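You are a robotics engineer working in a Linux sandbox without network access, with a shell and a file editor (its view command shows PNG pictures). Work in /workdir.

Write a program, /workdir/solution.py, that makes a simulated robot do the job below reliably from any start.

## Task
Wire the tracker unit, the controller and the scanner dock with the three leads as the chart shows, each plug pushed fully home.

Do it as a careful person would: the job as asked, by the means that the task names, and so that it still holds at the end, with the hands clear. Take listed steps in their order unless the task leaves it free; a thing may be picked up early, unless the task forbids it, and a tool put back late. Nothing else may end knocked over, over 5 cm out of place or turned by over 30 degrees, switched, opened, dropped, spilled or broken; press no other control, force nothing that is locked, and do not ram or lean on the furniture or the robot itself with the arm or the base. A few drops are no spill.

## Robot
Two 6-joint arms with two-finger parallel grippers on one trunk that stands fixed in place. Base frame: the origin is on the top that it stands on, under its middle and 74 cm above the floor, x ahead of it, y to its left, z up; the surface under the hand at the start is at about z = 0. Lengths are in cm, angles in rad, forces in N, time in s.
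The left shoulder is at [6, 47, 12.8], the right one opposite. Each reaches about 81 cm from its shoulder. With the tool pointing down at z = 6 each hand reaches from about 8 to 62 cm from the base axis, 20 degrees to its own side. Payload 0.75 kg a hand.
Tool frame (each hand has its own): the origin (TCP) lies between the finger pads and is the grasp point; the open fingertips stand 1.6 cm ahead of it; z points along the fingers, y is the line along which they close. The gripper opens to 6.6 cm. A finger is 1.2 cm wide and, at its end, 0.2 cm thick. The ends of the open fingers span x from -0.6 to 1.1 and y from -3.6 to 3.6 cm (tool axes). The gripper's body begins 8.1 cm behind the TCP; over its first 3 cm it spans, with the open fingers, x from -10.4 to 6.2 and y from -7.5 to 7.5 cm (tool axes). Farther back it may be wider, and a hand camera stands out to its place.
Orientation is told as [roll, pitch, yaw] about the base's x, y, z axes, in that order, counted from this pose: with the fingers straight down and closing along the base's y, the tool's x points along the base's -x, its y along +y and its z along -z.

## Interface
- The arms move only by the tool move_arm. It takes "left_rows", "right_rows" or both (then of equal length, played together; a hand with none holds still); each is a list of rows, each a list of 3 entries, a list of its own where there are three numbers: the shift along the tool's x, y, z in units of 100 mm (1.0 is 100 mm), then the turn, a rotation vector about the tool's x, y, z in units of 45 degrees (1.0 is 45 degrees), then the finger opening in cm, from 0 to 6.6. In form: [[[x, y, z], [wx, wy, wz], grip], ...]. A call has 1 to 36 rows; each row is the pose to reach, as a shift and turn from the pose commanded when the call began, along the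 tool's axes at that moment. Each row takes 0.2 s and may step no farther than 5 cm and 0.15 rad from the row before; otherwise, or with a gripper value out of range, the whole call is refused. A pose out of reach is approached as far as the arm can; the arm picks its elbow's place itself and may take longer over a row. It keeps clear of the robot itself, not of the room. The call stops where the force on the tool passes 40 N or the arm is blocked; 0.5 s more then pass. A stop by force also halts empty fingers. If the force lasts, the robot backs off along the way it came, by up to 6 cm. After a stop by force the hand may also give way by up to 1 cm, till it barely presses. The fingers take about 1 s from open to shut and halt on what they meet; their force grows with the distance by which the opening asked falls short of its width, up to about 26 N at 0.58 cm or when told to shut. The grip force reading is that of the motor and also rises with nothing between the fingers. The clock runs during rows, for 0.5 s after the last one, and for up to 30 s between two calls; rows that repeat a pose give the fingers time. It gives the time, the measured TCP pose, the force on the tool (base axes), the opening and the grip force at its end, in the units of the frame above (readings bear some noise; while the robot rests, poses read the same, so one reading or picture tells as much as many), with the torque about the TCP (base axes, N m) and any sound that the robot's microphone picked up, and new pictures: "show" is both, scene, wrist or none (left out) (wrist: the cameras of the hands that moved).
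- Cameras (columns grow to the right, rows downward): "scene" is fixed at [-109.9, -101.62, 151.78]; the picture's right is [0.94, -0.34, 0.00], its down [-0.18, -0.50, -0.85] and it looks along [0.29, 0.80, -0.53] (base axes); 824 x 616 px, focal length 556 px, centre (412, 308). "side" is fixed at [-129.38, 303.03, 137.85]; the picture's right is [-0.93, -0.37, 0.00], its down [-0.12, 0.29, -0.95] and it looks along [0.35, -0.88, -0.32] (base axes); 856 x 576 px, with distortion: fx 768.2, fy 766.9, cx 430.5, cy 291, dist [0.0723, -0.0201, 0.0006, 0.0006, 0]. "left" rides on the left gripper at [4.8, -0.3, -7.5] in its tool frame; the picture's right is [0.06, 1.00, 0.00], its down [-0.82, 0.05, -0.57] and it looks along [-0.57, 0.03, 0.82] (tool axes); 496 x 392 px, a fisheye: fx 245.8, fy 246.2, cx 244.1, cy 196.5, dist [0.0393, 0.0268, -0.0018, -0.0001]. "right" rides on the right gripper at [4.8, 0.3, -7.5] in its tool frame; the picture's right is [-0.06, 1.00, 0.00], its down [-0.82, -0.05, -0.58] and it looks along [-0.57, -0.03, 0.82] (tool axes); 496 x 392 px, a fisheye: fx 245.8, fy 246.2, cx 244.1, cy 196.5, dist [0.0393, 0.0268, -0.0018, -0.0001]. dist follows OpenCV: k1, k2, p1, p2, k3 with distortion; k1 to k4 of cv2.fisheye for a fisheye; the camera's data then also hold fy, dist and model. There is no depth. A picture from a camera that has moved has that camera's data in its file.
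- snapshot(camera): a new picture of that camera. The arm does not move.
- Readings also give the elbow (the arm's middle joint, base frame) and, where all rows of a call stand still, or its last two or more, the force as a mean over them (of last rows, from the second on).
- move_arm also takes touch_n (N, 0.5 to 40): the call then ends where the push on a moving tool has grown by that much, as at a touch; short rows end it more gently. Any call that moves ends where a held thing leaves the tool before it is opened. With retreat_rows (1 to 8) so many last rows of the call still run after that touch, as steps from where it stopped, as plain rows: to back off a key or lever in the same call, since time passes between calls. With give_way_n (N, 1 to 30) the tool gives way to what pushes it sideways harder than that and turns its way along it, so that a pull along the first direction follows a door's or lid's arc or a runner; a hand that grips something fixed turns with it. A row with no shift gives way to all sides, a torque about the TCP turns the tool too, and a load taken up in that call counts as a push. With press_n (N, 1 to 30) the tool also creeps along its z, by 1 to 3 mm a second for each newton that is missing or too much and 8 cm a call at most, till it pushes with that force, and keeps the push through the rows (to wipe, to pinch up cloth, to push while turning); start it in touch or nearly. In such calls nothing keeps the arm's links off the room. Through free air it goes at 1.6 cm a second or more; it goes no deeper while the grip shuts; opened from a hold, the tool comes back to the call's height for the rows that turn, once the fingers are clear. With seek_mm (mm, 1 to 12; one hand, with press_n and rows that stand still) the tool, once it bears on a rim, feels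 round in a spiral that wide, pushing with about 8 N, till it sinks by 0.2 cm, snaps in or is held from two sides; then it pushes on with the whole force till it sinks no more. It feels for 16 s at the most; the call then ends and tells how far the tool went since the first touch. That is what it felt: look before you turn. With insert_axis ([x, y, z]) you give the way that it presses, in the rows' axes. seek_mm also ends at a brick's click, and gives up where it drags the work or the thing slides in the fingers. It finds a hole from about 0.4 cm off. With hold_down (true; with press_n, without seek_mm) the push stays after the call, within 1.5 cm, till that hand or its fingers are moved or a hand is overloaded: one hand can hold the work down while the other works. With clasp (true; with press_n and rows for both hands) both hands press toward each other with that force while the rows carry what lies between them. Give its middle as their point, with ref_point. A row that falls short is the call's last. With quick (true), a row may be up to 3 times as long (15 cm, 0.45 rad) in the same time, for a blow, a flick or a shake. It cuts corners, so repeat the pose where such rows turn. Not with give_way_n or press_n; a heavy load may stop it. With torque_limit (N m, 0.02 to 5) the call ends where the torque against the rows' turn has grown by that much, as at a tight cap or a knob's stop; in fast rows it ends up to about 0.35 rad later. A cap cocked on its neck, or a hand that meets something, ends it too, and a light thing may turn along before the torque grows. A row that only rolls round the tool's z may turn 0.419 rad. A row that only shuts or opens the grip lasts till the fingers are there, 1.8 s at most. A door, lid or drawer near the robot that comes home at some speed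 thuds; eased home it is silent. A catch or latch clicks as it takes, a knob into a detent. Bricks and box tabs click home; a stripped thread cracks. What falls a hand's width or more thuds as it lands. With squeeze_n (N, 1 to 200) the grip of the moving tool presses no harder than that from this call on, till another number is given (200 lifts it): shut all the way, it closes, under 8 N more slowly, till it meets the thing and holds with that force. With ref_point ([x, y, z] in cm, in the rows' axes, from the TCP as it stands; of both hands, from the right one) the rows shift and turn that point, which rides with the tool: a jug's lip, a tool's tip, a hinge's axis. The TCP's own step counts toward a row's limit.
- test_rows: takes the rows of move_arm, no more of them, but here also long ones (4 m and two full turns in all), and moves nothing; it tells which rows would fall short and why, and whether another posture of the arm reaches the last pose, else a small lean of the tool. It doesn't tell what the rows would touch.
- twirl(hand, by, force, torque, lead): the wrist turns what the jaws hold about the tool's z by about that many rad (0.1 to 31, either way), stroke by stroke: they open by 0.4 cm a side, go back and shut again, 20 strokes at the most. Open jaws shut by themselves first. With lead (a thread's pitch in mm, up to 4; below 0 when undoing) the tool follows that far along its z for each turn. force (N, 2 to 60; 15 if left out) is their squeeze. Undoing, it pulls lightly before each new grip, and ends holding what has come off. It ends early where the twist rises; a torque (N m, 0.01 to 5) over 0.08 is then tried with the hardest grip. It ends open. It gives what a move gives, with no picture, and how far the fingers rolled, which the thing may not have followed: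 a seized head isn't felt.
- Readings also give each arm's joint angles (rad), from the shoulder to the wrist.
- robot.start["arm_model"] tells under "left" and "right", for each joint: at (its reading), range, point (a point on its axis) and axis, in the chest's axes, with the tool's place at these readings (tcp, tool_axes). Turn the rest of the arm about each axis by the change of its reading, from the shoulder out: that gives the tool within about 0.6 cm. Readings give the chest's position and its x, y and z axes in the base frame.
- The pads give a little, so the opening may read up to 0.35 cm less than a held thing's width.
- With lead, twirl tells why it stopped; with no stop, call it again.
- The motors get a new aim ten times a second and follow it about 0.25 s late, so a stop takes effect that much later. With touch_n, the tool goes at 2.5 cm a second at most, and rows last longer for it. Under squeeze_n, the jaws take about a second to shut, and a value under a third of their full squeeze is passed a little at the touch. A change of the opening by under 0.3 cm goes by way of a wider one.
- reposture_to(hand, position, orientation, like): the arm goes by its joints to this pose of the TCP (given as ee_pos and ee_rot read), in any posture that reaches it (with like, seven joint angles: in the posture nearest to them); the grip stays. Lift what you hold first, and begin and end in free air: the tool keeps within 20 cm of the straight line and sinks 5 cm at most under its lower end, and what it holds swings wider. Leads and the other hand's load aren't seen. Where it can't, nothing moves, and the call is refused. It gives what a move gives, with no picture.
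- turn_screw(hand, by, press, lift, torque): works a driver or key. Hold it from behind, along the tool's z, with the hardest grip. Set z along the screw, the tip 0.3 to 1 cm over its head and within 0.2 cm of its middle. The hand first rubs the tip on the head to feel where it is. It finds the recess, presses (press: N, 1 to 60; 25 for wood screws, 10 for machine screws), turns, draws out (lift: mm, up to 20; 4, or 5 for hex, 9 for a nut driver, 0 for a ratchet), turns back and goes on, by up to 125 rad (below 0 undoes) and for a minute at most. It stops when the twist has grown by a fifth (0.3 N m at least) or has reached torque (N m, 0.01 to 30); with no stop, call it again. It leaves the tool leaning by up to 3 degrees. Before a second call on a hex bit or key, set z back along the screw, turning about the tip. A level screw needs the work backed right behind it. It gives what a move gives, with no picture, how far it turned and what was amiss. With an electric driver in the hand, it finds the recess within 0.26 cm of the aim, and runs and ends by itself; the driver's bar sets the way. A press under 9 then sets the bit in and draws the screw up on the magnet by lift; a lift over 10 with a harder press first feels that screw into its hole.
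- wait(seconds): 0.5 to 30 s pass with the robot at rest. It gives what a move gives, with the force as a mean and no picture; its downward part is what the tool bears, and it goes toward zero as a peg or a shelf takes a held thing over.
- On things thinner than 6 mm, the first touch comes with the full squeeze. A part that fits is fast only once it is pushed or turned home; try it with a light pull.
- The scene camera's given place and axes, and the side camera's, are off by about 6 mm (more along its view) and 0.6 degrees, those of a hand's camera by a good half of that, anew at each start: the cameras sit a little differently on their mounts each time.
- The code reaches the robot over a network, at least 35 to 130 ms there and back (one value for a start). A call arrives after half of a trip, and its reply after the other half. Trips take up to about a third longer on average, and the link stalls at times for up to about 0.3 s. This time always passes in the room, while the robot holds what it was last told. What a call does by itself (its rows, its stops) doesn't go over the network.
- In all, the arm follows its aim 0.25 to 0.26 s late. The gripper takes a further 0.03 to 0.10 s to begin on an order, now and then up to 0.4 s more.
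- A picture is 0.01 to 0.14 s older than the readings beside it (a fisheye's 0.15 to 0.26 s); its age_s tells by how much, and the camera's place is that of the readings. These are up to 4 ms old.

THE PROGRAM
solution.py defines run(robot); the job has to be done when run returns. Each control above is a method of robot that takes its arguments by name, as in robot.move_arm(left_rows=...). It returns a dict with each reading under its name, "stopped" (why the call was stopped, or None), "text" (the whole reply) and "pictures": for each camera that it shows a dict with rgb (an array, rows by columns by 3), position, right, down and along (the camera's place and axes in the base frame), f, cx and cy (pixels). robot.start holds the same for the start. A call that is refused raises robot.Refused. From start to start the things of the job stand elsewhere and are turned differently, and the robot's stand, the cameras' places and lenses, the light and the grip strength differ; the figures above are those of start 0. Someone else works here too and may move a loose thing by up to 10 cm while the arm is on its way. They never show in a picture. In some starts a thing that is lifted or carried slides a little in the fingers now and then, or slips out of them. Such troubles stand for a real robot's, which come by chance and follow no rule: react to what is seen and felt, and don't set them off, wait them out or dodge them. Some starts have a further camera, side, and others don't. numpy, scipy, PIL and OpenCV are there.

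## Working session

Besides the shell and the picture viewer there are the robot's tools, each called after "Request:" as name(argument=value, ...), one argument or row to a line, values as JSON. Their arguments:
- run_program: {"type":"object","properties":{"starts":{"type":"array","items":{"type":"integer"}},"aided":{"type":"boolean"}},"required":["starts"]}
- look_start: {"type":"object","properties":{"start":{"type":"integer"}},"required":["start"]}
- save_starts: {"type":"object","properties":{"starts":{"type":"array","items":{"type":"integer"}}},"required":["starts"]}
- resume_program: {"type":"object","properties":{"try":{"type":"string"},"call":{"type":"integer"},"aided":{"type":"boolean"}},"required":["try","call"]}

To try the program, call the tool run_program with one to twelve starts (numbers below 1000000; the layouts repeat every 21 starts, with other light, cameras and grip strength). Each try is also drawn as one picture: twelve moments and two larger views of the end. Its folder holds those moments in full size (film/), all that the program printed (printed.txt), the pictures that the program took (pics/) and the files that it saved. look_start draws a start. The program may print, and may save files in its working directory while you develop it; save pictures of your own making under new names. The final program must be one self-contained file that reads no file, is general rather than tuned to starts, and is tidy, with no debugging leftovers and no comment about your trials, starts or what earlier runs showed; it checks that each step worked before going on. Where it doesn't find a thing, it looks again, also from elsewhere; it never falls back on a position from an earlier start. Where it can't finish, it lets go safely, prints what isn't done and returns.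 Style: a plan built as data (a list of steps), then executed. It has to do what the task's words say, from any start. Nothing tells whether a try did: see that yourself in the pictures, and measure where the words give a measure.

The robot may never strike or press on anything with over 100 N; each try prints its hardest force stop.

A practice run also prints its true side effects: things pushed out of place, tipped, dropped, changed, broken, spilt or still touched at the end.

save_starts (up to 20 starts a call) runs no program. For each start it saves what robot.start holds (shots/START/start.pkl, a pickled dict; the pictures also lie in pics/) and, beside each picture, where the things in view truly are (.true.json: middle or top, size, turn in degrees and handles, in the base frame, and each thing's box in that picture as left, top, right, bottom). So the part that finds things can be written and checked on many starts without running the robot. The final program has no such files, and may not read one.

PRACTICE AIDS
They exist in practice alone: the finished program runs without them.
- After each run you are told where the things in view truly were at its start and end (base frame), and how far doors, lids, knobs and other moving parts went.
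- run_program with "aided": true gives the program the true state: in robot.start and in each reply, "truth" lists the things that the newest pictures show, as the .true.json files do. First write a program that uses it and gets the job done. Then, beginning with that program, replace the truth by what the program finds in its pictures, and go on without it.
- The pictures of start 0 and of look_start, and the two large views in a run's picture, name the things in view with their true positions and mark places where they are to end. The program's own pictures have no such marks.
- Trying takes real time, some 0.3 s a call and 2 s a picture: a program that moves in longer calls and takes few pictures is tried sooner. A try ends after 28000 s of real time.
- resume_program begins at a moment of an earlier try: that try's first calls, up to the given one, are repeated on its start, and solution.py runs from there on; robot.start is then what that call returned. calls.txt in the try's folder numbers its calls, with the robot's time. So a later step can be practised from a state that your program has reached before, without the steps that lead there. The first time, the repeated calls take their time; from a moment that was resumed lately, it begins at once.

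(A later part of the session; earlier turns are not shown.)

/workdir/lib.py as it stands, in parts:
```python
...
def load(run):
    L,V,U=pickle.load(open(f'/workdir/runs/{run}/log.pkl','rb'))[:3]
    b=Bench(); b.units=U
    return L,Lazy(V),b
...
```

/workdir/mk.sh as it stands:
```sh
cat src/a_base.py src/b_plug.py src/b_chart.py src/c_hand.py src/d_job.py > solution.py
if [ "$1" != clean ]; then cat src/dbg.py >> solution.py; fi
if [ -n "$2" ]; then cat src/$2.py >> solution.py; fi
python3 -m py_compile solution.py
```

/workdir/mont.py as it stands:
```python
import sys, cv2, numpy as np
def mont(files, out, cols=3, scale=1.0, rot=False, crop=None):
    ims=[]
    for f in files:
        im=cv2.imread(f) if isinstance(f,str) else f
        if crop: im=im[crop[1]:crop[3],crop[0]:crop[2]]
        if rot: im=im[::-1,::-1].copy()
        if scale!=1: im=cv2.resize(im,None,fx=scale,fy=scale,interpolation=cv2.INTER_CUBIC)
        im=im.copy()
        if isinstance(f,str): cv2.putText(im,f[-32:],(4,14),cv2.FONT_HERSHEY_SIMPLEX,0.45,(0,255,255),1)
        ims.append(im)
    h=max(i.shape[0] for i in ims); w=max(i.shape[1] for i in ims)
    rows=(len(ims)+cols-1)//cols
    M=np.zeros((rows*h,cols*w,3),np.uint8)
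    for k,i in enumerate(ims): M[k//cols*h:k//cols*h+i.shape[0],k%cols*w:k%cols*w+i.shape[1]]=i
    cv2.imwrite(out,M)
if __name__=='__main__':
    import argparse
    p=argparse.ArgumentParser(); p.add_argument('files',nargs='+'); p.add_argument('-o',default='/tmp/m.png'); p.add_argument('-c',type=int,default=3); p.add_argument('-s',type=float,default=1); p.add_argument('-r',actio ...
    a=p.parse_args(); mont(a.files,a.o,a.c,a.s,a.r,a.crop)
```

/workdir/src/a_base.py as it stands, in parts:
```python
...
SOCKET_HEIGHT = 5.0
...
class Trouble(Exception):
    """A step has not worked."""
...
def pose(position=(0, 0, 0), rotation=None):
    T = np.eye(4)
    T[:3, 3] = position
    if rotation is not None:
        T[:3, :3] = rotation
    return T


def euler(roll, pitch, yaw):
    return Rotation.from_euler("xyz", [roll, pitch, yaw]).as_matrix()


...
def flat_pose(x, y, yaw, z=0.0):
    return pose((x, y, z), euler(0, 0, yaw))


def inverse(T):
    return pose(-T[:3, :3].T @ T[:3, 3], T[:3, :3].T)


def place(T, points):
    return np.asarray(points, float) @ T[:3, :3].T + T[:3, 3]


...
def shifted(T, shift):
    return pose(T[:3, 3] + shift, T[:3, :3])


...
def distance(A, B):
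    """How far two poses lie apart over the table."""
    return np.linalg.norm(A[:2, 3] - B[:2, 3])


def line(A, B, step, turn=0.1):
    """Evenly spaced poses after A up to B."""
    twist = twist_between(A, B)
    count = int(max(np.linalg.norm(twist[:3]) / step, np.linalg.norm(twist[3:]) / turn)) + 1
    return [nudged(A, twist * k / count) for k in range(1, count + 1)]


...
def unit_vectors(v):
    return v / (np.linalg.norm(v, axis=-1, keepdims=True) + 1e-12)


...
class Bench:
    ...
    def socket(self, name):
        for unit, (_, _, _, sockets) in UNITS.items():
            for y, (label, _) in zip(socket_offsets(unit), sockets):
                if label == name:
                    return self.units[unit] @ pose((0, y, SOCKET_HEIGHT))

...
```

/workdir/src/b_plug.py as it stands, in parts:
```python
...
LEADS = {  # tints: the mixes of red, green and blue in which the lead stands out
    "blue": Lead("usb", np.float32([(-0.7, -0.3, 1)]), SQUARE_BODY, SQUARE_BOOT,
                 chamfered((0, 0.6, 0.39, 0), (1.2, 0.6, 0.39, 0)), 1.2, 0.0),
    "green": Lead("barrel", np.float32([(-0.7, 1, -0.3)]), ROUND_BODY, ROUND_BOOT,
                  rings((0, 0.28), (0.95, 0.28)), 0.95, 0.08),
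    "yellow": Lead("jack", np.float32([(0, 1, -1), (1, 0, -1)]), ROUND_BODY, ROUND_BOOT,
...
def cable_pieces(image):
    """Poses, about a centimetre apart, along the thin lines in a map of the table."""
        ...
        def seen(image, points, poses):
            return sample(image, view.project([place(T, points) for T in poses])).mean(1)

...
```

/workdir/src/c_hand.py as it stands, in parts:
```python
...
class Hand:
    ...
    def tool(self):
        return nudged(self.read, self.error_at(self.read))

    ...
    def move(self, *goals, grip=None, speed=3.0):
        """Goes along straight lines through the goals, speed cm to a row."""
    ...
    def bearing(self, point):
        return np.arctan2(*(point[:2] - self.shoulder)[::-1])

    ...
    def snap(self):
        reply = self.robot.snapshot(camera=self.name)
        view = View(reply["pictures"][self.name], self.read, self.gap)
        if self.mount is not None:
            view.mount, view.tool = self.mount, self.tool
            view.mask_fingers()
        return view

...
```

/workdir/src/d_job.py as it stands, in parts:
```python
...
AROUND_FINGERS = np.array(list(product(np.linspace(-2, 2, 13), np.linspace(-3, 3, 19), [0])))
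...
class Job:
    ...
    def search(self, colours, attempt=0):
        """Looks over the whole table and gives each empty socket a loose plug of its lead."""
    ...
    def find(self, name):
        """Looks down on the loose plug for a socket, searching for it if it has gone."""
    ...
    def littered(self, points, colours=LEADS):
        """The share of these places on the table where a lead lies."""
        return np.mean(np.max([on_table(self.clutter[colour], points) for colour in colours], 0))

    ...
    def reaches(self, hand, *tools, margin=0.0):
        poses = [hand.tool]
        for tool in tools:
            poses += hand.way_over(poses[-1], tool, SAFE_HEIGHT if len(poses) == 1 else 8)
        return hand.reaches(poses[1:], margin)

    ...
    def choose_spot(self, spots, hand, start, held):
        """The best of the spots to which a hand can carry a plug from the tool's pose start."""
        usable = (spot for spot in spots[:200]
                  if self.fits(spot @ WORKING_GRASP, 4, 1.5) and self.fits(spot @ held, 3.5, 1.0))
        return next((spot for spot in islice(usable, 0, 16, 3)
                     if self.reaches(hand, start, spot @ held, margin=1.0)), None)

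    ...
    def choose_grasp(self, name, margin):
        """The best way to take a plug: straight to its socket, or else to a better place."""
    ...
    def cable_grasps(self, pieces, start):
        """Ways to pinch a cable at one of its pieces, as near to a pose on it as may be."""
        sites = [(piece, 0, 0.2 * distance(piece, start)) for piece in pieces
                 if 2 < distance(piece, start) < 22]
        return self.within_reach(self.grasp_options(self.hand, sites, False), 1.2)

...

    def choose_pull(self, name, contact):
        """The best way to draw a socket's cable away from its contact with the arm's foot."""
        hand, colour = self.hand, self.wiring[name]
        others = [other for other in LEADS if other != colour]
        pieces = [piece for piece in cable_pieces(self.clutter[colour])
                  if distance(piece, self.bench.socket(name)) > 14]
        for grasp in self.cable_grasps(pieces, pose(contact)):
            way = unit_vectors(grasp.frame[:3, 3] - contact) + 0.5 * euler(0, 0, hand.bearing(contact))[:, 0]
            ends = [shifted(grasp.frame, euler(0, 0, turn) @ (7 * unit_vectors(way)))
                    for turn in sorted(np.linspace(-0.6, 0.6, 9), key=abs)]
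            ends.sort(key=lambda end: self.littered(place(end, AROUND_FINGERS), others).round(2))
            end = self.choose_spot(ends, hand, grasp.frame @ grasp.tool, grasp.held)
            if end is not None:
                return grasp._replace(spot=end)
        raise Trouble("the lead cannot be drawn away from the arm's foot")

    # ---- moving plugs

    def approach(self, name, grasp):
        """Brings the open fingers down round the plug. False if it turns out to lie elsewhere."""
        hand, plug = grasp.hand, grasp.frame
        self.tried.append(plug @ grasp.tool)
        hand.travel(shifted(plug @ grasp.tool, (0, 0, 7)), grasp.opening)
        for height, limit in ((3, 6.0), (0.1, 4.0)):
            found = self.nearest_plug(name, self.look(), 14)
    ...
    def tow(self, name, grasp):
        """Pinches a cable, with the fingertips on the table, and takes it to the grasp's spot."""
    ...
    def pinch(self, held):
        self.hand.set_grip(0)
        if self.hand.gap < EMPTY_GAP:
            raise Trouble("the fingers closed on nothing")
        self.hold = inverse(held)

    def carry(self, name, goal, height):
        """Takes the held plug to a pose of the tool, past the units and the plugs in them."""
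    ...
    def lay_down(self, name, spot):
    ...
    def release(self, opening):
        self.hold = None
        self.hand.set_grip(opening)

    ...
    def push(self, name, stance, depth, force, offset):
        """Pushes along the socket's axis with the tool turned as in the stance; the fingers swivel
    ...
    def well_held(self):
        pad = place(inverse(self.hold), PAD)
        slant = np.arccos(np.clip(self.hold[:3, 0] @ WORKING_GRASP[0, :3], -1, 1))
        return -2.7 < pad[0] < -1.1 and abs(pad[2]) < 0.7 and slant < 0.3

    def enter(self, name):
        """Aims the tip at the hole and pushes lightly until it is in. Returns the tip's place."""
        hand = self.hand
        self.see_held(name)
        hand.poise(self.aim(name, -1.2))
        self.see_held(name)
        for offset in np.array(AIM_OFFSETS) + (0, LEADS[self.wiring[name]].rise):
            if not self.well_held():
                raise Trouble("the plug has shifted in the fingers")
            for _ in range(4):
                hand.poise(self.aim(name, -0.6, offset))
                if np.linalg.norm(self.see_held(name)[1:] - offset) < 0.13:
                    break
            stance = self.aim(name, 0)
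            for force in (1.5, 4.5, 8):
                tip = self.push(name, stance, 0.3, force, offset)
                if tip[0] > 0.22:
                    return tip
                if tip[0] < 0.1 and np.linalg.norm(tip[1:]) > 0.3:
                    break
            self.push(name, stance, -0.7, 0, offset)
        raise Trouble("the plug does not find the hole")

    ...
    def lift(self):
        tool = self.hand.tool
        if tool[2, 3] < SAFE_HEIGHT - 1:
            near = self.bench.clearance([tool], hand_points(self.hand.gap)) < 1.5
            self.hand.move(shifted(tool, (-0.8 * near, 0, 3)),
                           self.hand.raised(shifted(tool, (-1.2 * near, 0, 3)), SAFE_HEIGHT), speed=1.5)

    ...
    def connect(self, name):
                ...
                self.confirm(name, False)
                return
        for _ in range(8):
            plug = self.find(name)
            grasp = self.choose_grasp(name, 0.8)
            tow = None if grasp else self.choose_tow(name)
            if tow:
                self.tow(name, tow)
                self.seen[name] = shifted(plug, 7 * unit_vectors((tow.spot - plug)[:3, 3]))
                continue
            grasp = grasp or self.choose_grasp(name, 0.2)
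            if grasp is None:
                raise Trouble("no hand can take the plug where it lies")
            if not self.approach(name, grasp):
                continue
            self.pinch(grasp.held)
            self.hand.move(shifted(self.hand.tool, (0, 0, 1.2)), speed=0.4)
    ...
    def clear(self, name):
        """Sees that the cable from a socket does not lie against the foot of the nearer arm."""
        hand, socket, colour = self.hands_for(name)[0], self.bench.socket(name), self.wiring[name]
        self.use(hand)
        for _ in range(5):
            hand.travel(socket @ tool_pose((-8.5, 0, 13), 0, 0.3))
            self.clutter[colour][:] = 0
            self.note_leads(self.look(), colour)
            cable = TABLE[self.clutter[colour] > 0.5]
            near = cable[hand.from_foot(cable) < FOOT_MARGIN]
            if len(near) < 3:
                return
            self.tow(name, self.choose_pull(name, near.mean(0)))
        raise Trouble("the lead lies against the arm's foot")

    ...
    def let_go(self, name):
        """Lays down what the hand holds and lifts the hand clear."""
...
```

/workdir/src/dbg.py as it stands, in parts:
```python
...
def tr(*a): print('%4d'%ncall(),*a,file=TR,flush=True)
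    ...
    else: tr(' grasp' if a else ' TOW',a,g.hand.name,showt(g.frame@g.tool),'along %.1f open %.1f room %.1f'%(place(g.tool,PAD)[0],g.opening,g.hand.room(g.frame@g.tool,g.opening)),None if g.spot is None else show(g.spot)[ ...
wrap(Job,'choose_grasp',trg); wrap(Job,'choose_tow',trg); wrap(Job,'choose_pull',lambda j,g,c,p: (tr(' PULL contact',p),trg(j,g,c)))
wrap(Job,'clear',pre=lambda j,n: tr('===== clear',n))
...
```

```bash
cd /workdir && cat lib.py sheet.py; grep -h "short" runs/025_*/trace.txt | awk '{print $3}' | sort -n | uniq -c
```

```text
import pickle, sys, os
for f in ('a_base','b_plug','b_chart','c_hand','d_job'):
    exec(compile(open(f'/workdir/src/{f}.py').read(),f,'exec'))
from mont import mont
np.set_printoptions(precision=3, suppress=True, linewidth=200)
def show(T): return np.r_[T[:3,3],np.degrees(Rotation.from_matrix(T[:3,:3]).as_euler('xyz'))]
def showt(T): return np.r_[T[:3,3],np.degrees(Rotation.from_matrix(T[:3,:3]@FINGERS_DOWN).as_euler('xyz'))]
def deg(t): return np.r_[t[:3],np.degrees(t[3:])]
def mkview(d):
    v=View.__new__(View); v.__dict__.update(d); v.rgb=cv2.imdecode(d['jpg'],1)
    v.smooth=cv2.GaussianBlur(v.rgb.astype(np.float32),(0,0),0.5); v.mask_fingers(); return v
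class Lazy(dict):
    def __getitem__(s,k): return mkview(dict.__getitem__(s,k))
def load(run):
    L,V,U=pickle.load(open(f'/workdir/runs/{run}/log.pkl','rb'))[:3]
    b=Bench(); b.units=U
    return L,Lazy(V),b
def draw(v,pts,c=None,S=4,size=120):
    P=[v.project(p) for p in pts]
    if c is None: c=P[0].mean(0).astype(int)
    im=cv2.resize(cv2.getRectSubPix(v.rgb[...,::-1].copy(),(size,size),(float(c[0])-.5,float(c[1])-.5)),None,fx=S,fy=S,interpolation=cv2.INTER_CUBIC)
    for p,col in zip(P,[(0,0,255),(255,255,0),(255,0,255),(0,255,0)]*3):
        for q in p: cv2.circle(im,tuple(np.round((q-c+size/2+.5)*S-.5).astype(int)),1,col,-1)
    return im
# python3 sheet.py run from to [step] [cols] [scale]: wrist pictures of a run, turned upright
import sys
from lib import *
run,a,b=sys.argv[1],int(sys.argv[2]),int(sys.argv[3])
step=int(sys.argv[4]) if len(sys.argv)>4 else 1; cols=int(sys.argv[5]) if len(sys.argv)>5 else 4; sc=float(sys.argv[6]) if len(sys.argv)>6 else 0.8
L,V,_=load(run); ks=[k for k in sorted(V) if a<=k<=b][::step][:24]; ims=[]
for k in ks:
    d=dict.__getitem__(V,k); im=cv2.imdecode(d['jpg'],1)[::-1,::-1,::-1].copy(); im=cv2.resize(im,None,fx=sc,fy=sc,interpolation=cv2.INTER_AREA if sc<1 else cv2.INTER_CUBIC)
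    cv2.putText(im,'%d %s'%(k,d['hand'][0]),(4,16),0,0.55,(0,255,255),2); ims.append(im)
while len(ims)%cols: ims.append(ims[0]*0)
cv2.imwrite('/tmp/a.png',np.vstack([np.hstack(ims[i:i+cols]) for i in range(0,len(ims),cols)]))
      2 -0.08
      1 -0.07
      2 -0.06
      1 -0.05
      5 -0.04
      7 -0.03
     14 -0.02
     12 -0.01
      4 -0.0
      2 0.0
      9 hand
      8 0.01
      2 0.02
     11 0.03
     11 0.04
      4 0.05
      5 0.06
     11 0.07
      9 0.08
     11 0.09
      6 0.1
      7 0.11
      9 0.12
      3 0.13
      2 0.14
      1 0.17
      1 0.24
      1 0.68
      1 0.76
```

```bash
cd /workdir && cat > /tmp/x.py <<'E'
import sys; sys.path.insert(0,'/workdir')
from lib import *
L,V,b=load('025_start47')
for i in list(range(402,416))+list(range(428,450)):
    n,k,r=L[i]
    if n=='move_arm':
        print(i+1,len(k['left_rows']),np.array(k['left_rows'][-1][0])*10,k['left_rows'][-1][2],r['left_ee_pos'],r['left_ee_rot'],r['left_ft_force'],r['left_moment'],r['left_finger_gap'],r['stopped'])
print(L[438][2]['text'])
E
python3 /tmp/x.py; cat runs/025_start47/printed.txt; python3 sheet.py 025_start47 390 455 1 4 0.8
```

```text
403 2 [ 0.195 -0.029 -0.496] 4.0 [8.46, 31.79, 1.88] [0.028, -0.276, 1.258] [0.9, -1.5, -2.4] [0.02, 0.03, -0.04] 4.0 None
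404 3 [0. 0. 0.] 0.0 [8.46, 31.76, 1.92] [0.027, -0.274, 1.258] [0.9, -1.3, -0.6] [0.02, 0.06, 0.0] 0.28 None
406 8 [ 6.318 -1.489 -3.952] 0.0 [8.82, 25.75, 3.88] [0.023, -0.321, 1.265] [9.0, 13.1, 2.1] [0.15, -0.09, 0.0] 0.28 None
408 3 [-0.195  0.27   0.61 ] 0.0 [8.85, 25.64, 3.74] [0.021, -0.317, 1.266] [10.4, 9.8, 4.3] [0.3, -0.01, -0.02] 0.25 None
409 3 [0.392 0.178 0.334] 0.0 [8.83, 25.63, 3.33] [0.019, -0.31, 1.267] [12.3, 10.5, 4.0] [0.31, -0.15, -0.02] 0.25 None
410 3 [ 0.972 -0.037 -0.216] 0.0 [8.84, 25.53, 3.03] [0.021, -0.311, 1.262] [13.3, 17.1, 4.1] [0.4, -0.14, 0.02] 0.24 None
411 3 [0.551 0.166 0.139] 0.0 [8.87, 25.3, 2.7] [0.017, -0.305, 1.26] [17.7, 19.6, 5.1] [0.43, -0.05, -0.02] 0.24 None
412 3 [-0.112  0.23   0.482] 0.0 [8.92, 25.12, 2.43] [0.012, -0.297, 1.263] [18.7, 16.7, 6.9] [0.47, -0.04, 0.05] 0.24 None
413 3 [0.321 0.047 0.157] 0.0 [8.9, 25.09, 2.23] [0.01, -0.295, 1.263] [18.4, 17.2, 7.3] [0.48, -0.13, -0.08] 0.29 None
414 3 [0. 0. 0.] 3.5 [6.52, 23.64, 2.07] [0.03, -0.225, 1.229] [0.0, 2.6, -0.5] [0.08, -0.01, 0.01] 3.46 None
415 10 [ -0.984   1.362 -12.829] 3.5 [5.24, 22.3, 14.43] [0.026, -0.145, 1.201] [0.2, 0.1, -3.1] [-0.09, -0.04, 0.02] 3.46 None
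416 17 [-21.711  -7.845  -0.974] 6.6 [19.85, 38.89, 18.14] [-0.093, 0.335, -0.051] [-2.8, -0.3, -2.1] [-0.03, -0.07, 0.06] 6.57 None
429 3 [0. 0. 0.] 0.0 [7.83, 32.07, 1.92] [0.016, -0.522, 1.061] [-0.9, -0.2, -0.7] [0.02, -0.01, 0.06] 0.3 None
431 8 [ 4.74  -2.034 -4.663] 0.0 [8.49, 27.05, 3.71] [0.03, -0.597, 1.068] [15.5, 19.7, 3.2] [0.2, -0.15, 0.07] 0.3 None
433 3 [ 0.608 -0.476 -0.376] 0.0 [8.74, 26.51, 3.71] [0.019, -0.595, 1.072] [18.6, 23.0, 3.3] [0.26, -0.06, -0.01] 0.29 None
434 3 [-0.142  0.442  0.664] 0.0 [8.74, 26.53, 3.44] [0.014, -0.587, 1.075] [19.0, 14.4, 4.7] [0.44, -0.19, -0.02] 0.29 None
435 3 [ 0.767 -0.135 -0.314] 0.0 [8.71, 26.4, 3.35] [0.012, -0.579, 1.075] [20.5, 19.6, 6.6] [0.48, -0.15, 0.01] 0.24 None
436 3 [0.429 0.083 0.112] 0.0 [8.71, 26.33, 3.01] [0.014, -0.578, 1.073] [21.5, 21.8, 5.8] [0.47, -0.31, -0.05] 0.25 None
437 3 [ 0.471  0.023 -0.111] 0.0 [8.66, 26.17, 2.84] [0.004, -0.573, 1.087] [22.9, 23.9, 6.5] [0.56, -0.21, -0.02] 0.25 None
438 3 [ 0.504  0.007 -0.138] 0.0 [8.64, 26.13, 2.65] [0.009, -0.574, 1.082] [23.8, 28.5, 6.2] [0.47, -0.36, 0.03] 0.25 None
439 3 [ 0.559 -0.041 -0.25 ] 0.0 [9.49, 26.39, 2.81] [0.003, -0.594, 1.098] [6.8, 6.7, 2.8] [-0.01, -0.06, 0.01] 0.24 stopped in row 3 (left hand): the force on the tool passed its limit at 40 N (the readings are from after the stop); the commanded pose is now the measured one
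442 12 [-1.348 -2.107  0.009] 0.0 [11.21, 26.15, 3.35] [0.011, -0.506, 0.498] [2.7, 1.7, 0.6] [-0.02, -0.03, 0.04] 0.22 None
444 3 [-0.037  0.14   0.342] 0.0 [11.17, 26.16, 3.17] [0.021, -0.506, 0.484] [1.0, 0.5, 1.9] [0.05, -0.04, 0.08] 0.22 None
445 3 [-0.278  0.149  0.541] 0.0 [11.46, 26.36, 2.77] [0.037, -0.501, 0.485] [-0.2, -0.9, 1.5] [0.0, -0.09, 0.05] 0.24 None
446 3 [-0.338  0.254  0.364] 0.0 [11.69, 26.74, 2.73] [0.051, -0.511, 0.487] [-1.5, 0.1, 1.0] [-0.04, -0.02, 0.02] 0.24 None
447 3 [ 0.054 -0.019  0.474] 0.0 [11.79, 26.9, 2.32] [0.066, -0.509, 0.48] [-0.8, 0.3, 0.6] [-0.04, -0.06, 0.05] 0.24 None
448 3 [0. 0. 0.] 3.5 [11.8, 26.93, 2.3] [0.066, -0.509, 0.48] [-1.1, 0.5, 1.1] [-0.06, -0.02, -0.01] 3.51 None
449 10 [ -5.787   0.437 -10.971] 3.5 [11.98, 27.01, 14.1] [0.037, -0.503, 0.496] [0.1, -0.2, -1.6] [-0.12, 0.03, 0.04] 3.51 None
450 3 [0. 0. 0.] 3.5 [11.98, 26.99, 14.12] [0.035, -0.503, 0.496] [-1.1, 0.2, -3.0] [-0.1, 0.02, 0.07] 3.51 None
time_s: 646.1
left_ee_pos: [9.49, 26.39, 2.81]
left_ee_rot: [0.003, -0.594, 1.098]
left_ft_force: [6.8, 6.7, 2.8]
left_mean force: [27.19, 28.6, 6.51]
left_moment: [-0.01, -0.06, 0.01]
left_finger_gap: 0.24
left_finger_force: 28.2
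left_joint angles: [1.621, 0.152, 0.0, 2.251, -0.237, 1.297, 2.848]
left_elbow: [5.48, 36.54, 41.55]
right_ee_pos: [23.73, -38.79, 25.35]
right_ee_rot: [-0.01, -0.038, 0.063]
right_ft_force: [1.3, 0.2, 1.1]
right_mean force: [0.52, -0.16, 0.4]
right_moment: [0.0, 0.0, -0.01]
right_finger_gap: 6.62
right_finger_force: 0.1
right_joint angles: [0.459, -0.557, 0.0, 1.997, -0.024, 1.67, 0.394]
right_elbow: [-3.88, -51.84, 41.46]
left joints allow a turn about the tool's z of: [5.76, -0.175]
chest position: [-0.0, -0.0, 12.8]
chest axes: [[1.0, 0.0, 0.0], [0.0, 1.0, 0.0], [0.0, 0.0, 1.0]]
stops so far: 1, the hardest at 40 N
stopped in row 3 (left hand): the force on the tool passed its limit at 40 N (the readings are from after the stop); the commanded pose is now the measured one
clear SYNC: stopped in row 3 (left hand): the force on the tool passed its limit at 40 N (the readings are from after the stop); the commanded pose is now the measured one
all three leads are connected
```

View /tmp/a.png

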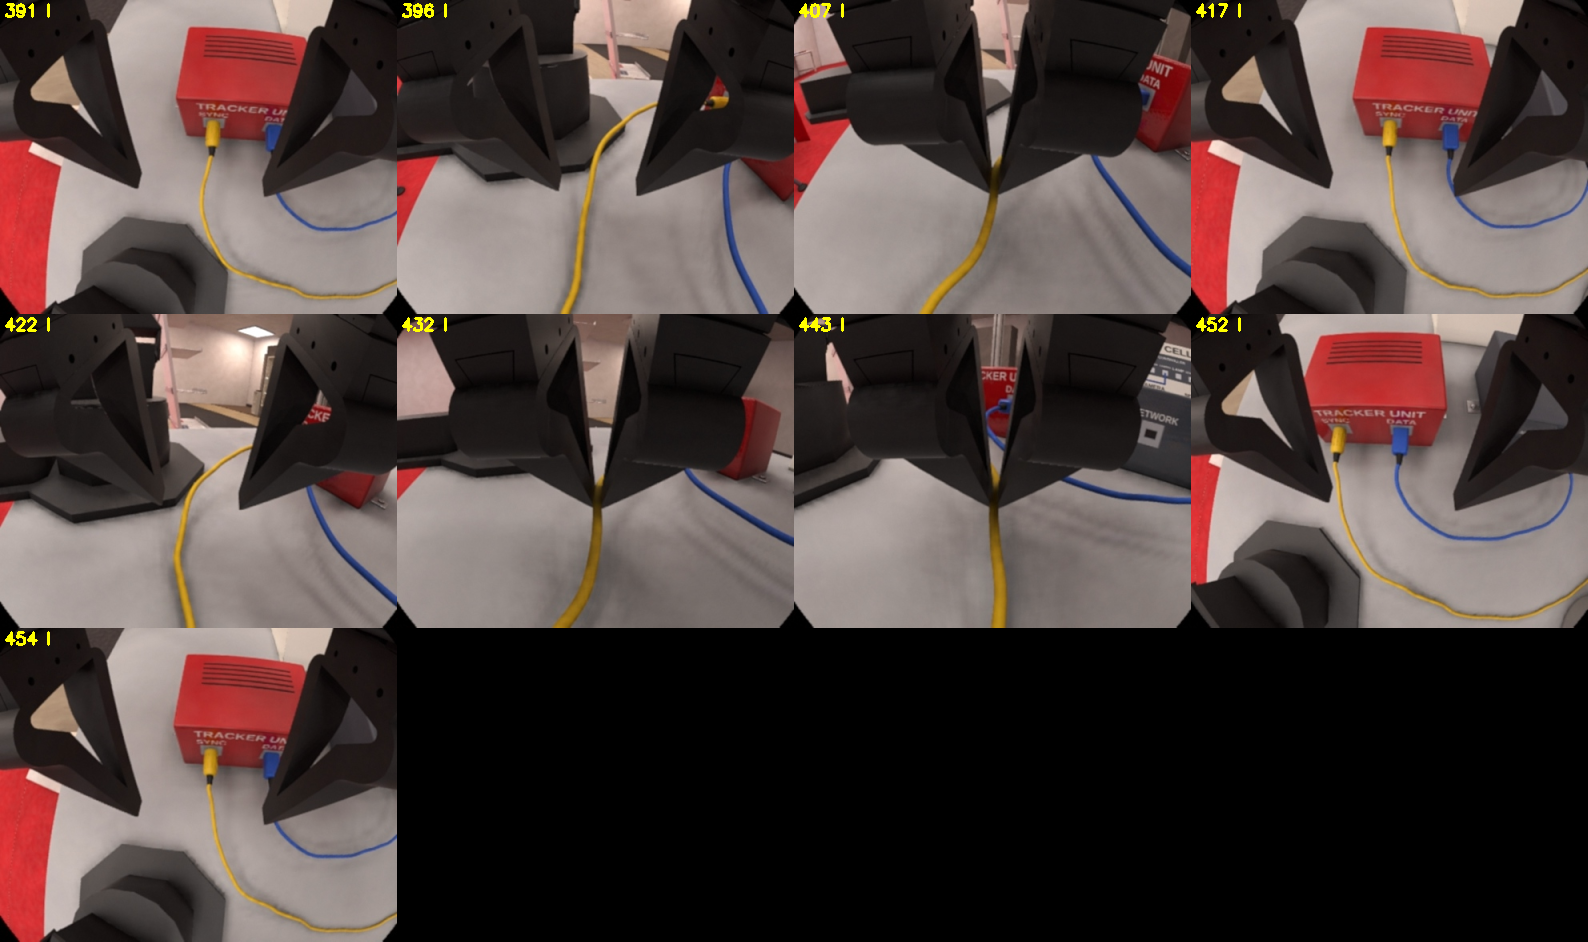

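```bash
cd /workdir && cat > /tmp/x.py <<'E'
import sys,glob,re; sys.path.insert(0,'/workdir')
from lib import *
for f in sorted(glob.glob('runs/02[3-5]*/trace.txt')):
    t=open(f).read()
    if 'PULL' not in t: continue
    run=f.split('/')[1]; L,V,b=load(run); name=None
    lines=t.split('\n')
    for i,l in enumerate(lines):
        m=re.search('===== clear (\w+)',l)
        if m: name=m.group(1)
        if 'PULL' in l:
            c=np.array(re.findall(r'-?\d+\.?\d*',l.split('contact')[1]),float)
            tw=lines[i+1]; br=re.findall(r'\[([^\]]*)\]',tw); g=np.array(br[0].split(),float); e=np.array(br[1].split(),float)
            p=np.array(re.findall(r'\[([^\]]*)\]',lines[i+2])[0].split(),float)
            boot=place(b.socket(name),(-4.2,0,0))
            n0=int(lines[i+2].split()[0]); n1=int(lines[i+3].split()[0])
            h='left' if 'left' in tw else 'right'
            F=[np.hypot(*r[h+'_ft_force'][:2]) for n,k,r in L[n0:n1] if n=='move_arm']
            d=lambda a,b: np.linalg.norm(a[:2]-b[:2])
            print(run,name,'boot',boot[:2],'contact',c[:2],'pinch',p[:2],'end',e[:2],'len %.1f straight %.1f end %.1f Fmax %.1f'%(d(boot,c)+d(c,p),d(boot,p),d(boot,e),max(F)), [x.split('foot')[1][:6] for x in lines[i+3:i+9] if 'from foot' in x][:1])
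E
python3 /tmp/x.py
python3 - <<'E'
import glob,re,collections
C=collections.Counter()
for f in sorted(glob.glob('/workdir/runs/0[12]*/trace.txt')):
    name=None; along=None
    for l in open(f):
        m=re.search('===== \w+ (\w+)',l)
        if m: name=m.group(1)
        m=re.search('along (-?[\d.]+)',l)
        if m: along=float(m.group(1))
        m=re.search('pinch ([\d.]+)',l)
        if m and name in('DATA','NETWORK','CAMERA'):
            g=float(m.group(1)); C[round(g,2)]+=1
            if 1.0<g<1.62: print(f,l.strip()[:100],along)
print(sorted(C.items()))
E
```

```text
023_start13 TRIGGER boot [ 24.221 -39.895] contact [ 10.25 -34.  ] pinch [  8.21 -30.46] end [ 11.63 -25.76] len 19.3 straight 18.6 end 18.9 Fmax 3.0 [' 3.04 ']
023_start20 SYNC boot [24.152 39.63 ] contact [13.5 36.5] pinch [16.18 27.98] end [18.67 22.55] len 20.0 straight 14.1 end 17.9 Fmax 3.1 [' 1.64 ']
023_start20 SYNC boot [24.152 39.63 ] contact [15.  37.5] pinch [15.73 35.28] end [18.86 30.81] len 11.7 straight 9.5 end 10.3 Fmax 6.4 [' 10.83']
023_start20 SYNC boot [24.152 39.63 ] contact [16.5 39. ] pinch [17.07 34.96] end [18.97 29.39] len 11.8 straight 8.5 end 11.5 Fmax 4.3 [' 5.17 ']
/workdir/runs/016_start7/trace.txt 171   pinch 1.54 0.8
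/workdir/runs/020_start20/trace.txt 143   pinch 1.49 0.8
/workdir/runs/024_start21/trace.txt 209   pinch 1.04 [22.98 39.26  1.68  0.2   5.55 16.75] [-1.83 -0.16  0.18] 0.8
/workdir/runs/024_start28/trace.txt 198   pinch 1.56 [  9.1   -7.93   1.64   0.23 -16.23 -77.24] [ 0.35 -4.85  0.27] 0.8
/workdir/runs/025_start36/trace.txt 225   pinch 1.05 [18.33 35.16  1.75 -0.1   3.98 -6.53] [-0.68  0.16 -0.62] 0.8
[(0.25, 1), (0.27, 1), (0.28, 1), (0.56, 1), (0.63, 1), (1.04, 1), (1.05, 1), (1.49, 1), (1.54, 1), (1.56, 1), (1.65, 4), (1.66, 5), (1.67, 17), (1.68, 17), (1.69, 25), (1.7, 18), (1.71, 14), (1.72, 6)]/tmp/x.py:9: SyntaxWarning: invalid escape sequence '\w'
  m=re.search('===== clear (\w+)',l)
Traceback (most recent call last):
  File "/tmp/x.py", line 14, in <module>
    p=np.array(re.findall(r'\[([^\]]*)\]',lines[i+2])[0].split(),float)
               ~~~~~~~~~~~~~~~~~~~~~~~~~~~~~~~~~~~~~~^^^
IndexError: list index out of range
<stdin>:6: SyntaxWarning: invalid escape sequence '\w'
<stdin>:8: SyntaxWarning: invalid escape sequence '\d'
<stdin>:10: SyntaxWarning: invalid escape sequence '\d'
```

```bash
cd /workdir && python3 - <<'E'
s=open('/tmp/x.py').read()
s=s.replace("""            p=np.array(re.findall(r'\\[([^\\]]*)\\]',lines[i+2])[0].split(),float)""","""            if 'pinch' not in lines[i+2]: print(run,lines[i+2][:100]); continue
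            p=np.array(re.findall(r'\\[([^\\]]*)\\]',lines[i+2])[0].split(),float)""").replace("'===== clear (\\w+)'","r'===== clear (\\w+)'")
open('/tmp/x.py','w').write(s)
E
python3 /tmp/x.py; cat src/exp9.py src/exp10.py src/exp11.py; ls runs | cut -c1-3 | uniq -c
```

```text
023_start13 TRIGGER boot [ 24.221 -39.895] contact [ 10.25 -34.  ] pinch [  8.21 -30.46] end [ 11.63 -25.76] len 19.3 straight 18.6 end 18.9 Fmax 3.0 [' 3.04 ']
023_start20 SYNC boot [24.152 39.63 ] contact [13.5 36.5] pinch [16.18 27.98] end [18.67 22.55] len 20.0 straight 14.1 end 17.9 Fmax 3.1 [' 1.64 ']
023_start20 SYNC boot [24.152 39.63 ] contact [15.  37.5] pinch [15.73 35.28] end [18.86 30.81] len 11.7 straight 9.5 end 10.3 Fmax 6.4 [' 10.83']
023_start20 SYNC boot [24.152 39.63 ] contact [16.5 39. ] pinch [17.07 34.96] end [18.97 29.39] len 11.8 straight 8.5 end 11.5 Fmax 4.3 [' 5.17 ']
024_start26  407 ===== let_go SYNC <run_path>.Trouble: the fingers closed on nothing
024_start26 SYNC boot [23.821 40.434] contact [ 9.25 36.25] pinch [ 7.1  33.15] end [12.56 28.7 ] len 18.9 straight 18.2 end 16.3 Fmax 2.3 [' -0.83']
024_start26 SYNC boot [23.821 40.434] contact [11.5 37. ] pinch [11.58 25.94] end [14.69 21.54] len 23.9 straight 19.0 end 21.0 Fmax 4.1 [' 0.94 ']
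024_start27 SYNC boot [24.608 39.19 ] contact [10.5  36.25] pinch [ 8.58 31.61] end [12.42 26.91] len 19.4 straight 17.7 end 17.3 Fmax 3.8 [' 0.78 ']
024_start27 SYNC boot [24.608 39.19 ] contact [11.  36.5] pinch [10.15 32.03] end [13.51 28.38] len 18.4 straight 16.1 end 15.5 Fmax 4.2 [' 0.96 ']
025_start37 SYNC boot [24.814 39.974] contact [15.69 41.84] pinch [12.51 32.15] end [13.22 25.28] len 19.5 straight 14.6 end 18.7 Fmax 4.4 [' 1.46 ']
025_start47 SYNC boot [23.918 40.47 ] contact [12.05 38.17] pinch [ 8.41 32.  ] end [ 7.96 25.  ] len 19.3 straight 17.7 end 22.2 Fmax 26.4 [' 0.76 ']
025_start47 SYNC boot [23.918 40.47 ] contact [10.88 36.38] pinch [ 7.79 32.31] end [ 6.86 25.63] len 18.8 straight 18.1 end 22.6 Fmax 37.1 [' 10.13']
025_start48 SYNC boot [24.659 39.187] contact [12.23 38.04] pinch [ 9.4  31.23] end [ 8.49 24.51] len 19.9 straight 17.2 end 21.8 Fmax 17.9 [' 2.29 ']
025_start62 SYNC boot [24.174 39.667] contact [14.97 42.4 ] pinch [13.07 34.62] end [16.46 28.53] len 17.6 straight 12.2 end 13.5 Fmax 3.9 [' 1.47 ']

def run(robot):
    import re
    h=Hand(robot,'left'); o=Hand(robot,'right')
    o.travel(o.rest); h.travel(h.rest)
    f=open('map.txt','w'); first=True
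    for op in (2.0,4.0,6.6):
      h.set_grip(op)
      for az in (-54,0):
        a=np.radians(az); u=np.array([np.cos(a),np.sin(a),0])
        for pitch in (-0.55,-0.3,0,0.3,0.6,0.9):
            row=[]
            for rel in (0,30,60,90,120,180,-30,-60,-90):
                def T(r):
                    return pose(np.r_[h.shoulder,0.8]+r*u,euler(0,0,a+np.radians(rel)))@grasp_pose(pitch,0)
                rs=np.linspace(21,11,26)
                poses=h.way_over(h.read,T(24)); poses=[poses[k] for k in np.linspace(0,len(poses)-1,10).round().astype(int)]+[T(r) for r in rs]
                t=robot.test_rows(**h._rows(poses))['text']
                if first: print(t); first=False
                m=re.search(r'rows? (\d+)',t)
                k=int(m.group(1))-11 if m and 'fall short' in t else 26
                why='J' if 'joint' in t.split('\n')[0] else ' '
                row.append(('%5.1f'%rs[k-1] if k>0 else '  >21')+why)
            print(op,az,'%5.2f'%pitch,' '.join(row),file=f,flush=True)

_cg=Job.choose_grasp
TOWED=set()
def cg(j,name,margin):
    if j.wiring[name]=='yellow' and name not in TOWED:
        TOWED.add(name); return None
    return _cg(j,name,margin)
Job.choose_grasp=cg
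def make_plan(job): return [Step('connect',n) for n in ('SYNC','TRIGGER')]

FOOT_MARGIN=3.0
def make_plan(job): return [Step(a,n) for a in ('connect','clear','check') for n in ('TRIGGER','SYNC')]
      1 002
      2 003
      1 004
      1 005
      1 006
      1 007
      1 008
      1 009
      1 010
      1 011
      1 012
     12 013
      2 014
      1 015
      4 016
      1 017
      1 018
     10 019
     10 020
      1 021
      4 022
      4 023
     12 024
     12 025
```

```bash
cd /workdir && cp -r src old/src_025 && python3 - <<'E'
p='src/d_job.py'; s=open(p).read()
old=s[s.index("    def choose_pull(self"):s.index("    # ---- moving plugs")]
new='''    def choose_pull(self, name, contact):
        """The best way to draw a socket's cable away from its contact with the arm's foot,
        without drawing it taut."""
        hand, colour = self.hand, self.wiring[name]
        anchor = self.bench.socket(name) @ pose((-4.2, 0, 0))
        others = [other for other in LEADS if other != colour]
        pieces = [piece for piece in cable_pieces(self.clutter[colour]) if distance(piece, anchor) > 10]
        outward = euler(0, 0, hand.bearing(contact[:3, 3]))[:, 0]
        for grasp in self.cable_grasps(pieces, contact):
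            length = distance(anchor, contact) + distance(contact, grasp.frame)
            way = 7 * unit_vectors(toward(contact, grasp.frame) + 0.5 * outward)
            ends = [shifted(grasp.frame, euler(0, 0, turn) @ way)
                    for turn in sorted(np.linspace(-0.6, 0.6, 9), key=abs)]
            ends = [shifted(end, toward(end, anchor) * max(0, distance(end, anchor) - length)) for end in ends]
            ends.sort(key=lambda end: self.littered(place(end, AROUND_FINGERS), others).round(2))
            end = self.choose_spot(ends, hand, grasp.frame @ grasp.tool, grasp.held)
            if end is not None:
                return grasp._replace(spot=end)
        raise Trouble("the lead cannot be drawn away from the arm's foot")

'''
s=s.replace(old,new)
s=s.replace("self.choose_pull(name, near.mean(0))","self.choose_pull(name, pose(near.mean(0)))")
s=s.replace('''            if not self.well_held():
                break
        if self.push(name, stance, tip[0], 0''','''            if not self.well_held():
                home = False
                break
        if self.push(name, stance, tip[0], 0''')
s=s.replace("shifted(plug, 7 * unit_vectors((tow.spot - plug)[:3, 3]))","shifted(plug, 7 * toward(plug, tow.spot))")
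open(p,'w').write(s)
p='src/a_base.py'; s=open(p).read()
s=s.replace('''def line(A, B, step''','''def toward(A, B):
    """The way over the table from one pose to another."""
    return unit_vectors((B - A)[:3, 3] * (1, 1, 0))


def line(A, B, step''')
open(p,'w').write(s)
p='src/dbg.py'; s=open(p).read()
s=s.replace("tr(' PULL contact',p)","tr(' PULL contact',p[:3,3])")
open(p,'w').write(s)
E
cat > src/exp12.py <<'E'

def execute(job, plan):
    rng=np.random.default_rng(1)
    names=[n for n in job.wiring if job.wiring[n]=='blue']
    for k in range(14):
        name=names[(k//7)%2]
        tr('===== drop',k,name)
        try:
            plug=job.find(name); grasp=job.choose_grasp(name,0.8)
            if grasp is None or not job.approach(name,grasp): continue
            job.pinch(grasp.held); hand=job.hand
            hand.move(shifted(hand.tool,(0,0,1.2)),speed=0.4)
            if grasp.spot is not None:
                job.lay_down(name,grasp.spot); job.seen[name]=grasp.spot; continue
            h=rng.choice([4,7,10]); roll=0 if k%7<4 else rng.choice([-1,1])*1.0
            spot=job.bench.socket(name)@flat_pose(-9+rng.uniform(-2,2),rng.uniform(-3,3),0,h-SOCKET_HEIGHT)
            job.carry(name,spot@inverse(job.hold),8)
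            if roll:
                g=spot@pose((0,0,0),euler(roll,0,0))@inverse(job.hold)
                if not hand.reaches([g]): roll=-roll; g=spot@pose((0,0,0),euler(roll,0,0))@inverse(job.hold)
                hand.move(g)
            tr(' DROP',h,roll)
            job.release(4.0); hand.snap()
            hand.move(hand.tool@pose((0,0,-4))); job.lift(); job.seen[name]=spot
        except Trouble as t:
            job.let_go(name)
E
sh mk.sh dbg exp12
```

```text
(no output)
```

Request:
run_program(
  starts=[1,2,3,4],
)

```text
start 1: the program ran to its end; ended at 410 s after 358 calls; force stops 0; side effects: none; picture: runs/026_start1/film.png
truly, at the start (base frame, cm): blue lead middle [8.7, 20.9, 0.3]; blue plug middle [21.1, 28.8, 0.8], turned -112.0 degrees; blue plug middle [12.1, 6.6, 0.8], turned -112.0 degrees; green lead middle [10.3, -3.4, 0.9]; green plug middle [20.0, 7.9, 0.8], turned -98.0 degrees; green plug middle [16.7, -14.9, 0.8], turned -98.0 degrees; yellow lead middle [1.5, 3.4, 0.3]; yellow plug middle [19.5, 39.4, 0.8], turned -94.0 degrees; yellow plug middle [14.6, -34.5, 0.8], turned -94.0 degrees; wiring chart middle [55.5, 0.5, 13.3], turned -91.0 degrees; lead carton middle [59.0, -37.0, 3.5], turned -96.0 degrees
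truly, at the end (base frame, cm): blue lead middle [10.9, 20.7, 0.3]; blue plug middle [21.0, 30.4, 0.8], turned -100.0 degrees; blue plug middle [18.7, 10.0, 0.8], turned -82.0 degrees; green lead middle [10.7, -3.5, 0.6]; green plug middle [21.1, 7.2, 0.8], turned -99.0 degrees; green plug middle [16.7, -15.0, 0.8], turned -99.0 degrees; yellow lead middle [1.5, 3.4, 0.3]; yellow plug middle [19.5, 39.4, 0.8], turned -94.0 degrees; yellow plug middle [14.6, -34.5, 0.8], turned -94.0 degrees; wiring chart middle [55.5, 0.5, 13.3], turned -91.0 degrees; lead carton middle [59.0, -37.0, 3.5], turned -96.0 degrees
while lifting the hand: the left hand does not reach that far
while lifting the hand: the left hand does not reach that far
while lifting the hand: the left hand does not reach that far
while withdrawing the left hand: the left hand does not reach that far
not connected: SYNC, DATA, CAMERA, SENSOR, POWER, TRIGGER

start 2: the program ran to its end; ended at 385 s after 346 calls; force stops 0; side effects: none; picture: runs/026_start2/film.png
truly, at the start (base frame, cm): blue lead middle [7.3, 8.1, 0.3]; blue plug middle [12.7, 21.8, 0.8], turned -76.0 degrees; blue plug middle [18.4, -1.5, 0.8], turned -76.0 degrees; green lead middle [9.3, -27.1, 0.3]; green plug middle [13.8, -13.7, 0.8], turned -73.0 degrees; green plug middle [20.6, -35.7, 0.8], turned -73.0 degrees; yellow lead middle [3.3, -4.7, 0.3]; yellow plug middle [18.6, 32.4, 0.8], turned -90.0 degrees; yellow plug middle [19.2, -41.6, 0.8], turned -89.0 degrees; lead carton middle [59.0, -47.0, 3.5], turned -96.0 degrees
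truly, at the end (base frame, cm): blue lead middle [9.7, 8.0, 0.3]; blue plug middle [20.7, 19.4, 0.8], turned -92.0 degrees; blue plug middle [15.0, -5.7, 0.8], turned -102.0 degrees; green lead middle [9.3, -27.1, 0.3]; green plug middle [13.8, -13.7, 0.8], turned -73.0 degrees; green plug middle [20.6, -35.7, 0.8], turned -73.0 degrees; yellow lead middle [3.3, -4.7, 0.3]; yellow plug middle [18.6, 32.4, 0.8], turned -90.0 degrees; yellow plug middle [19.2, -41.6, 0.8], turned -89.0 degrees; wiring chart middle [55.7, 7.2, 13.3], turned -88.0 degrees
while lifting the hand: the right hand does not reach that far
while lifting the hand: the right hand does not reach that far
while lifting the hand: the right hand does not reach that far
while withdrawing the right hand: the right hand does not reach that far
not connected: SYNC, DATA, CAMERA, SENSOR, POWER, TRIGGER

start 3: the program ran to its end; ended at 624 s after 713 calls; force stops 0; side effects: none; picture: runs/026_start3/film.png
truly, at the start (base frame, cm): blue lead middle [9.1, 21.7, 0.3]; blue plug middle [13.9, 35.6, 0.8], turned -73.0 degrees; blue plug middle [20.8, 12.6, 0.8], turned -73.0 degrees; green lead middle [2.1, -6.5, 0.5]; green plug middle [6.7, 7.1, 0.8], turned -71.0 degrees; green plug middle [13.4, -14.8, 0.8], turned -72.0 degrees; yellow lead middle [5.3, 5.0, 0.3]; yellow plug middle [22.4, 41.2, 0.8], turned -93.0 degrees; yellow plug middle [19.1, -32.7, 0.8], turned -97.0 degrees; wiring chart middle [59.2, 3.4, 13.3], turned -91.0 degrees
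truly, at the end (base frame, cm): blue lead middle [7.1, 20.7, 0.3]; blue plug middle [14.3, 33.3, 0.8], turned -84.0 degrees; blue plug middle [17.1, 11.4, 0.8], turned -72.0 degrees; green lead middle [2.1, -6.5, 0.5]; green plug middle [6.7, 7.1, 0.8], turned -71.0 degrees; green plug middle [13.4, -14.8, 0.8], turned -72.0 degrees; yellow lead middle [5.3, 5.0, 0.3]; yellow plug middle [22.4, 41.2, 0.8], turned -93.0 degrees; yellow plug middle [19.1, -32.7, 0.8], turned -97.0 degrees; lead carton middle [59.0, -37.0, 3.5], turned -96.0 degrees; wiring chart middle [59.2, 3.4, 13.3], turned -91.0 degrees
while lifting the hand: the left hand does not reach that far
while lifting the hand: the left hand does not reach that far
while withdrawing the left hand: the left hand does not reach that far
not connected: SYNC, DATA, CAMERA, SENSOR, POWER, TRIGGER

start 4: the program ran to its end; ended at 445 s after 364 calls; force stops 0; side effects: none; picture: runs/026_start4/film.png
truly, at the start (base frame, cm): blue lead middle [8.9, 16.0, 0.3]; blue plug middle [18.4, 27.0, 0.8], turned -95.0 degrees; blue plug middle [16.3, 3.1, 0.8], turned -95.0 degrees; green lead middle [0.2, -5.3, 0.5]; green plug middle [5.4, 7.9, 0.8], turned -76.0 degrees; green plug middle [11.1, -14.4, 0.8], turned -75.0 degrees; yellow lead middle [6.3, 2.6, 0.3]; yellow plug middle [23.1, 39.0, 0.8], turned -92.0 degrees; yellow plug middle [20.6, -34.9, 0.8], turned -92.0 degrees; wiring chart middle [59.7, 14.9, 13.3], turned -87.0 degrees; lead carton middle [59.0, -37.0, 3.5], turned -96.0 degrees
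truly, at the end (base frame, cm): blue lead middle [10.5, 21.1, 0.3]; blue plug middle [19.6, 30.7, 0.8], turned -100.0 degrees; blue plug middle [19.4, 12.4, 0.8], turned -67.0 degrees; green lead middle [0.2, -5.3, 0.5]; green plug middle [5.4, 7.9, 0.8], turned -76.0 degrees; green plug middle [11.1, -14.4, 0.8], turned -75.0 degrees; yellow lead middle [6.3, 2.6, 0.3]; yellow plug middle [23.1, 39.0, 0.8], turned -92.0 degrees; yellow plug middle [20.6, -34.9, 0.8], turned -92.0 degrees; lead carton middle [59.0, -37.0, 3.5], turned -96.0 degrees; wiring chart middle [59.7, 14.9, 13.3], turned -87.0 degrees
while lifting the hand: the left hand does not reach that far
while lifting the hand: the left hand does not reach that far
while withdrawing the left hand: the left hand does not reach that far
not connected: SYNC, DATA, CAMERA, SENSOR, POWER, TRIGGER
```

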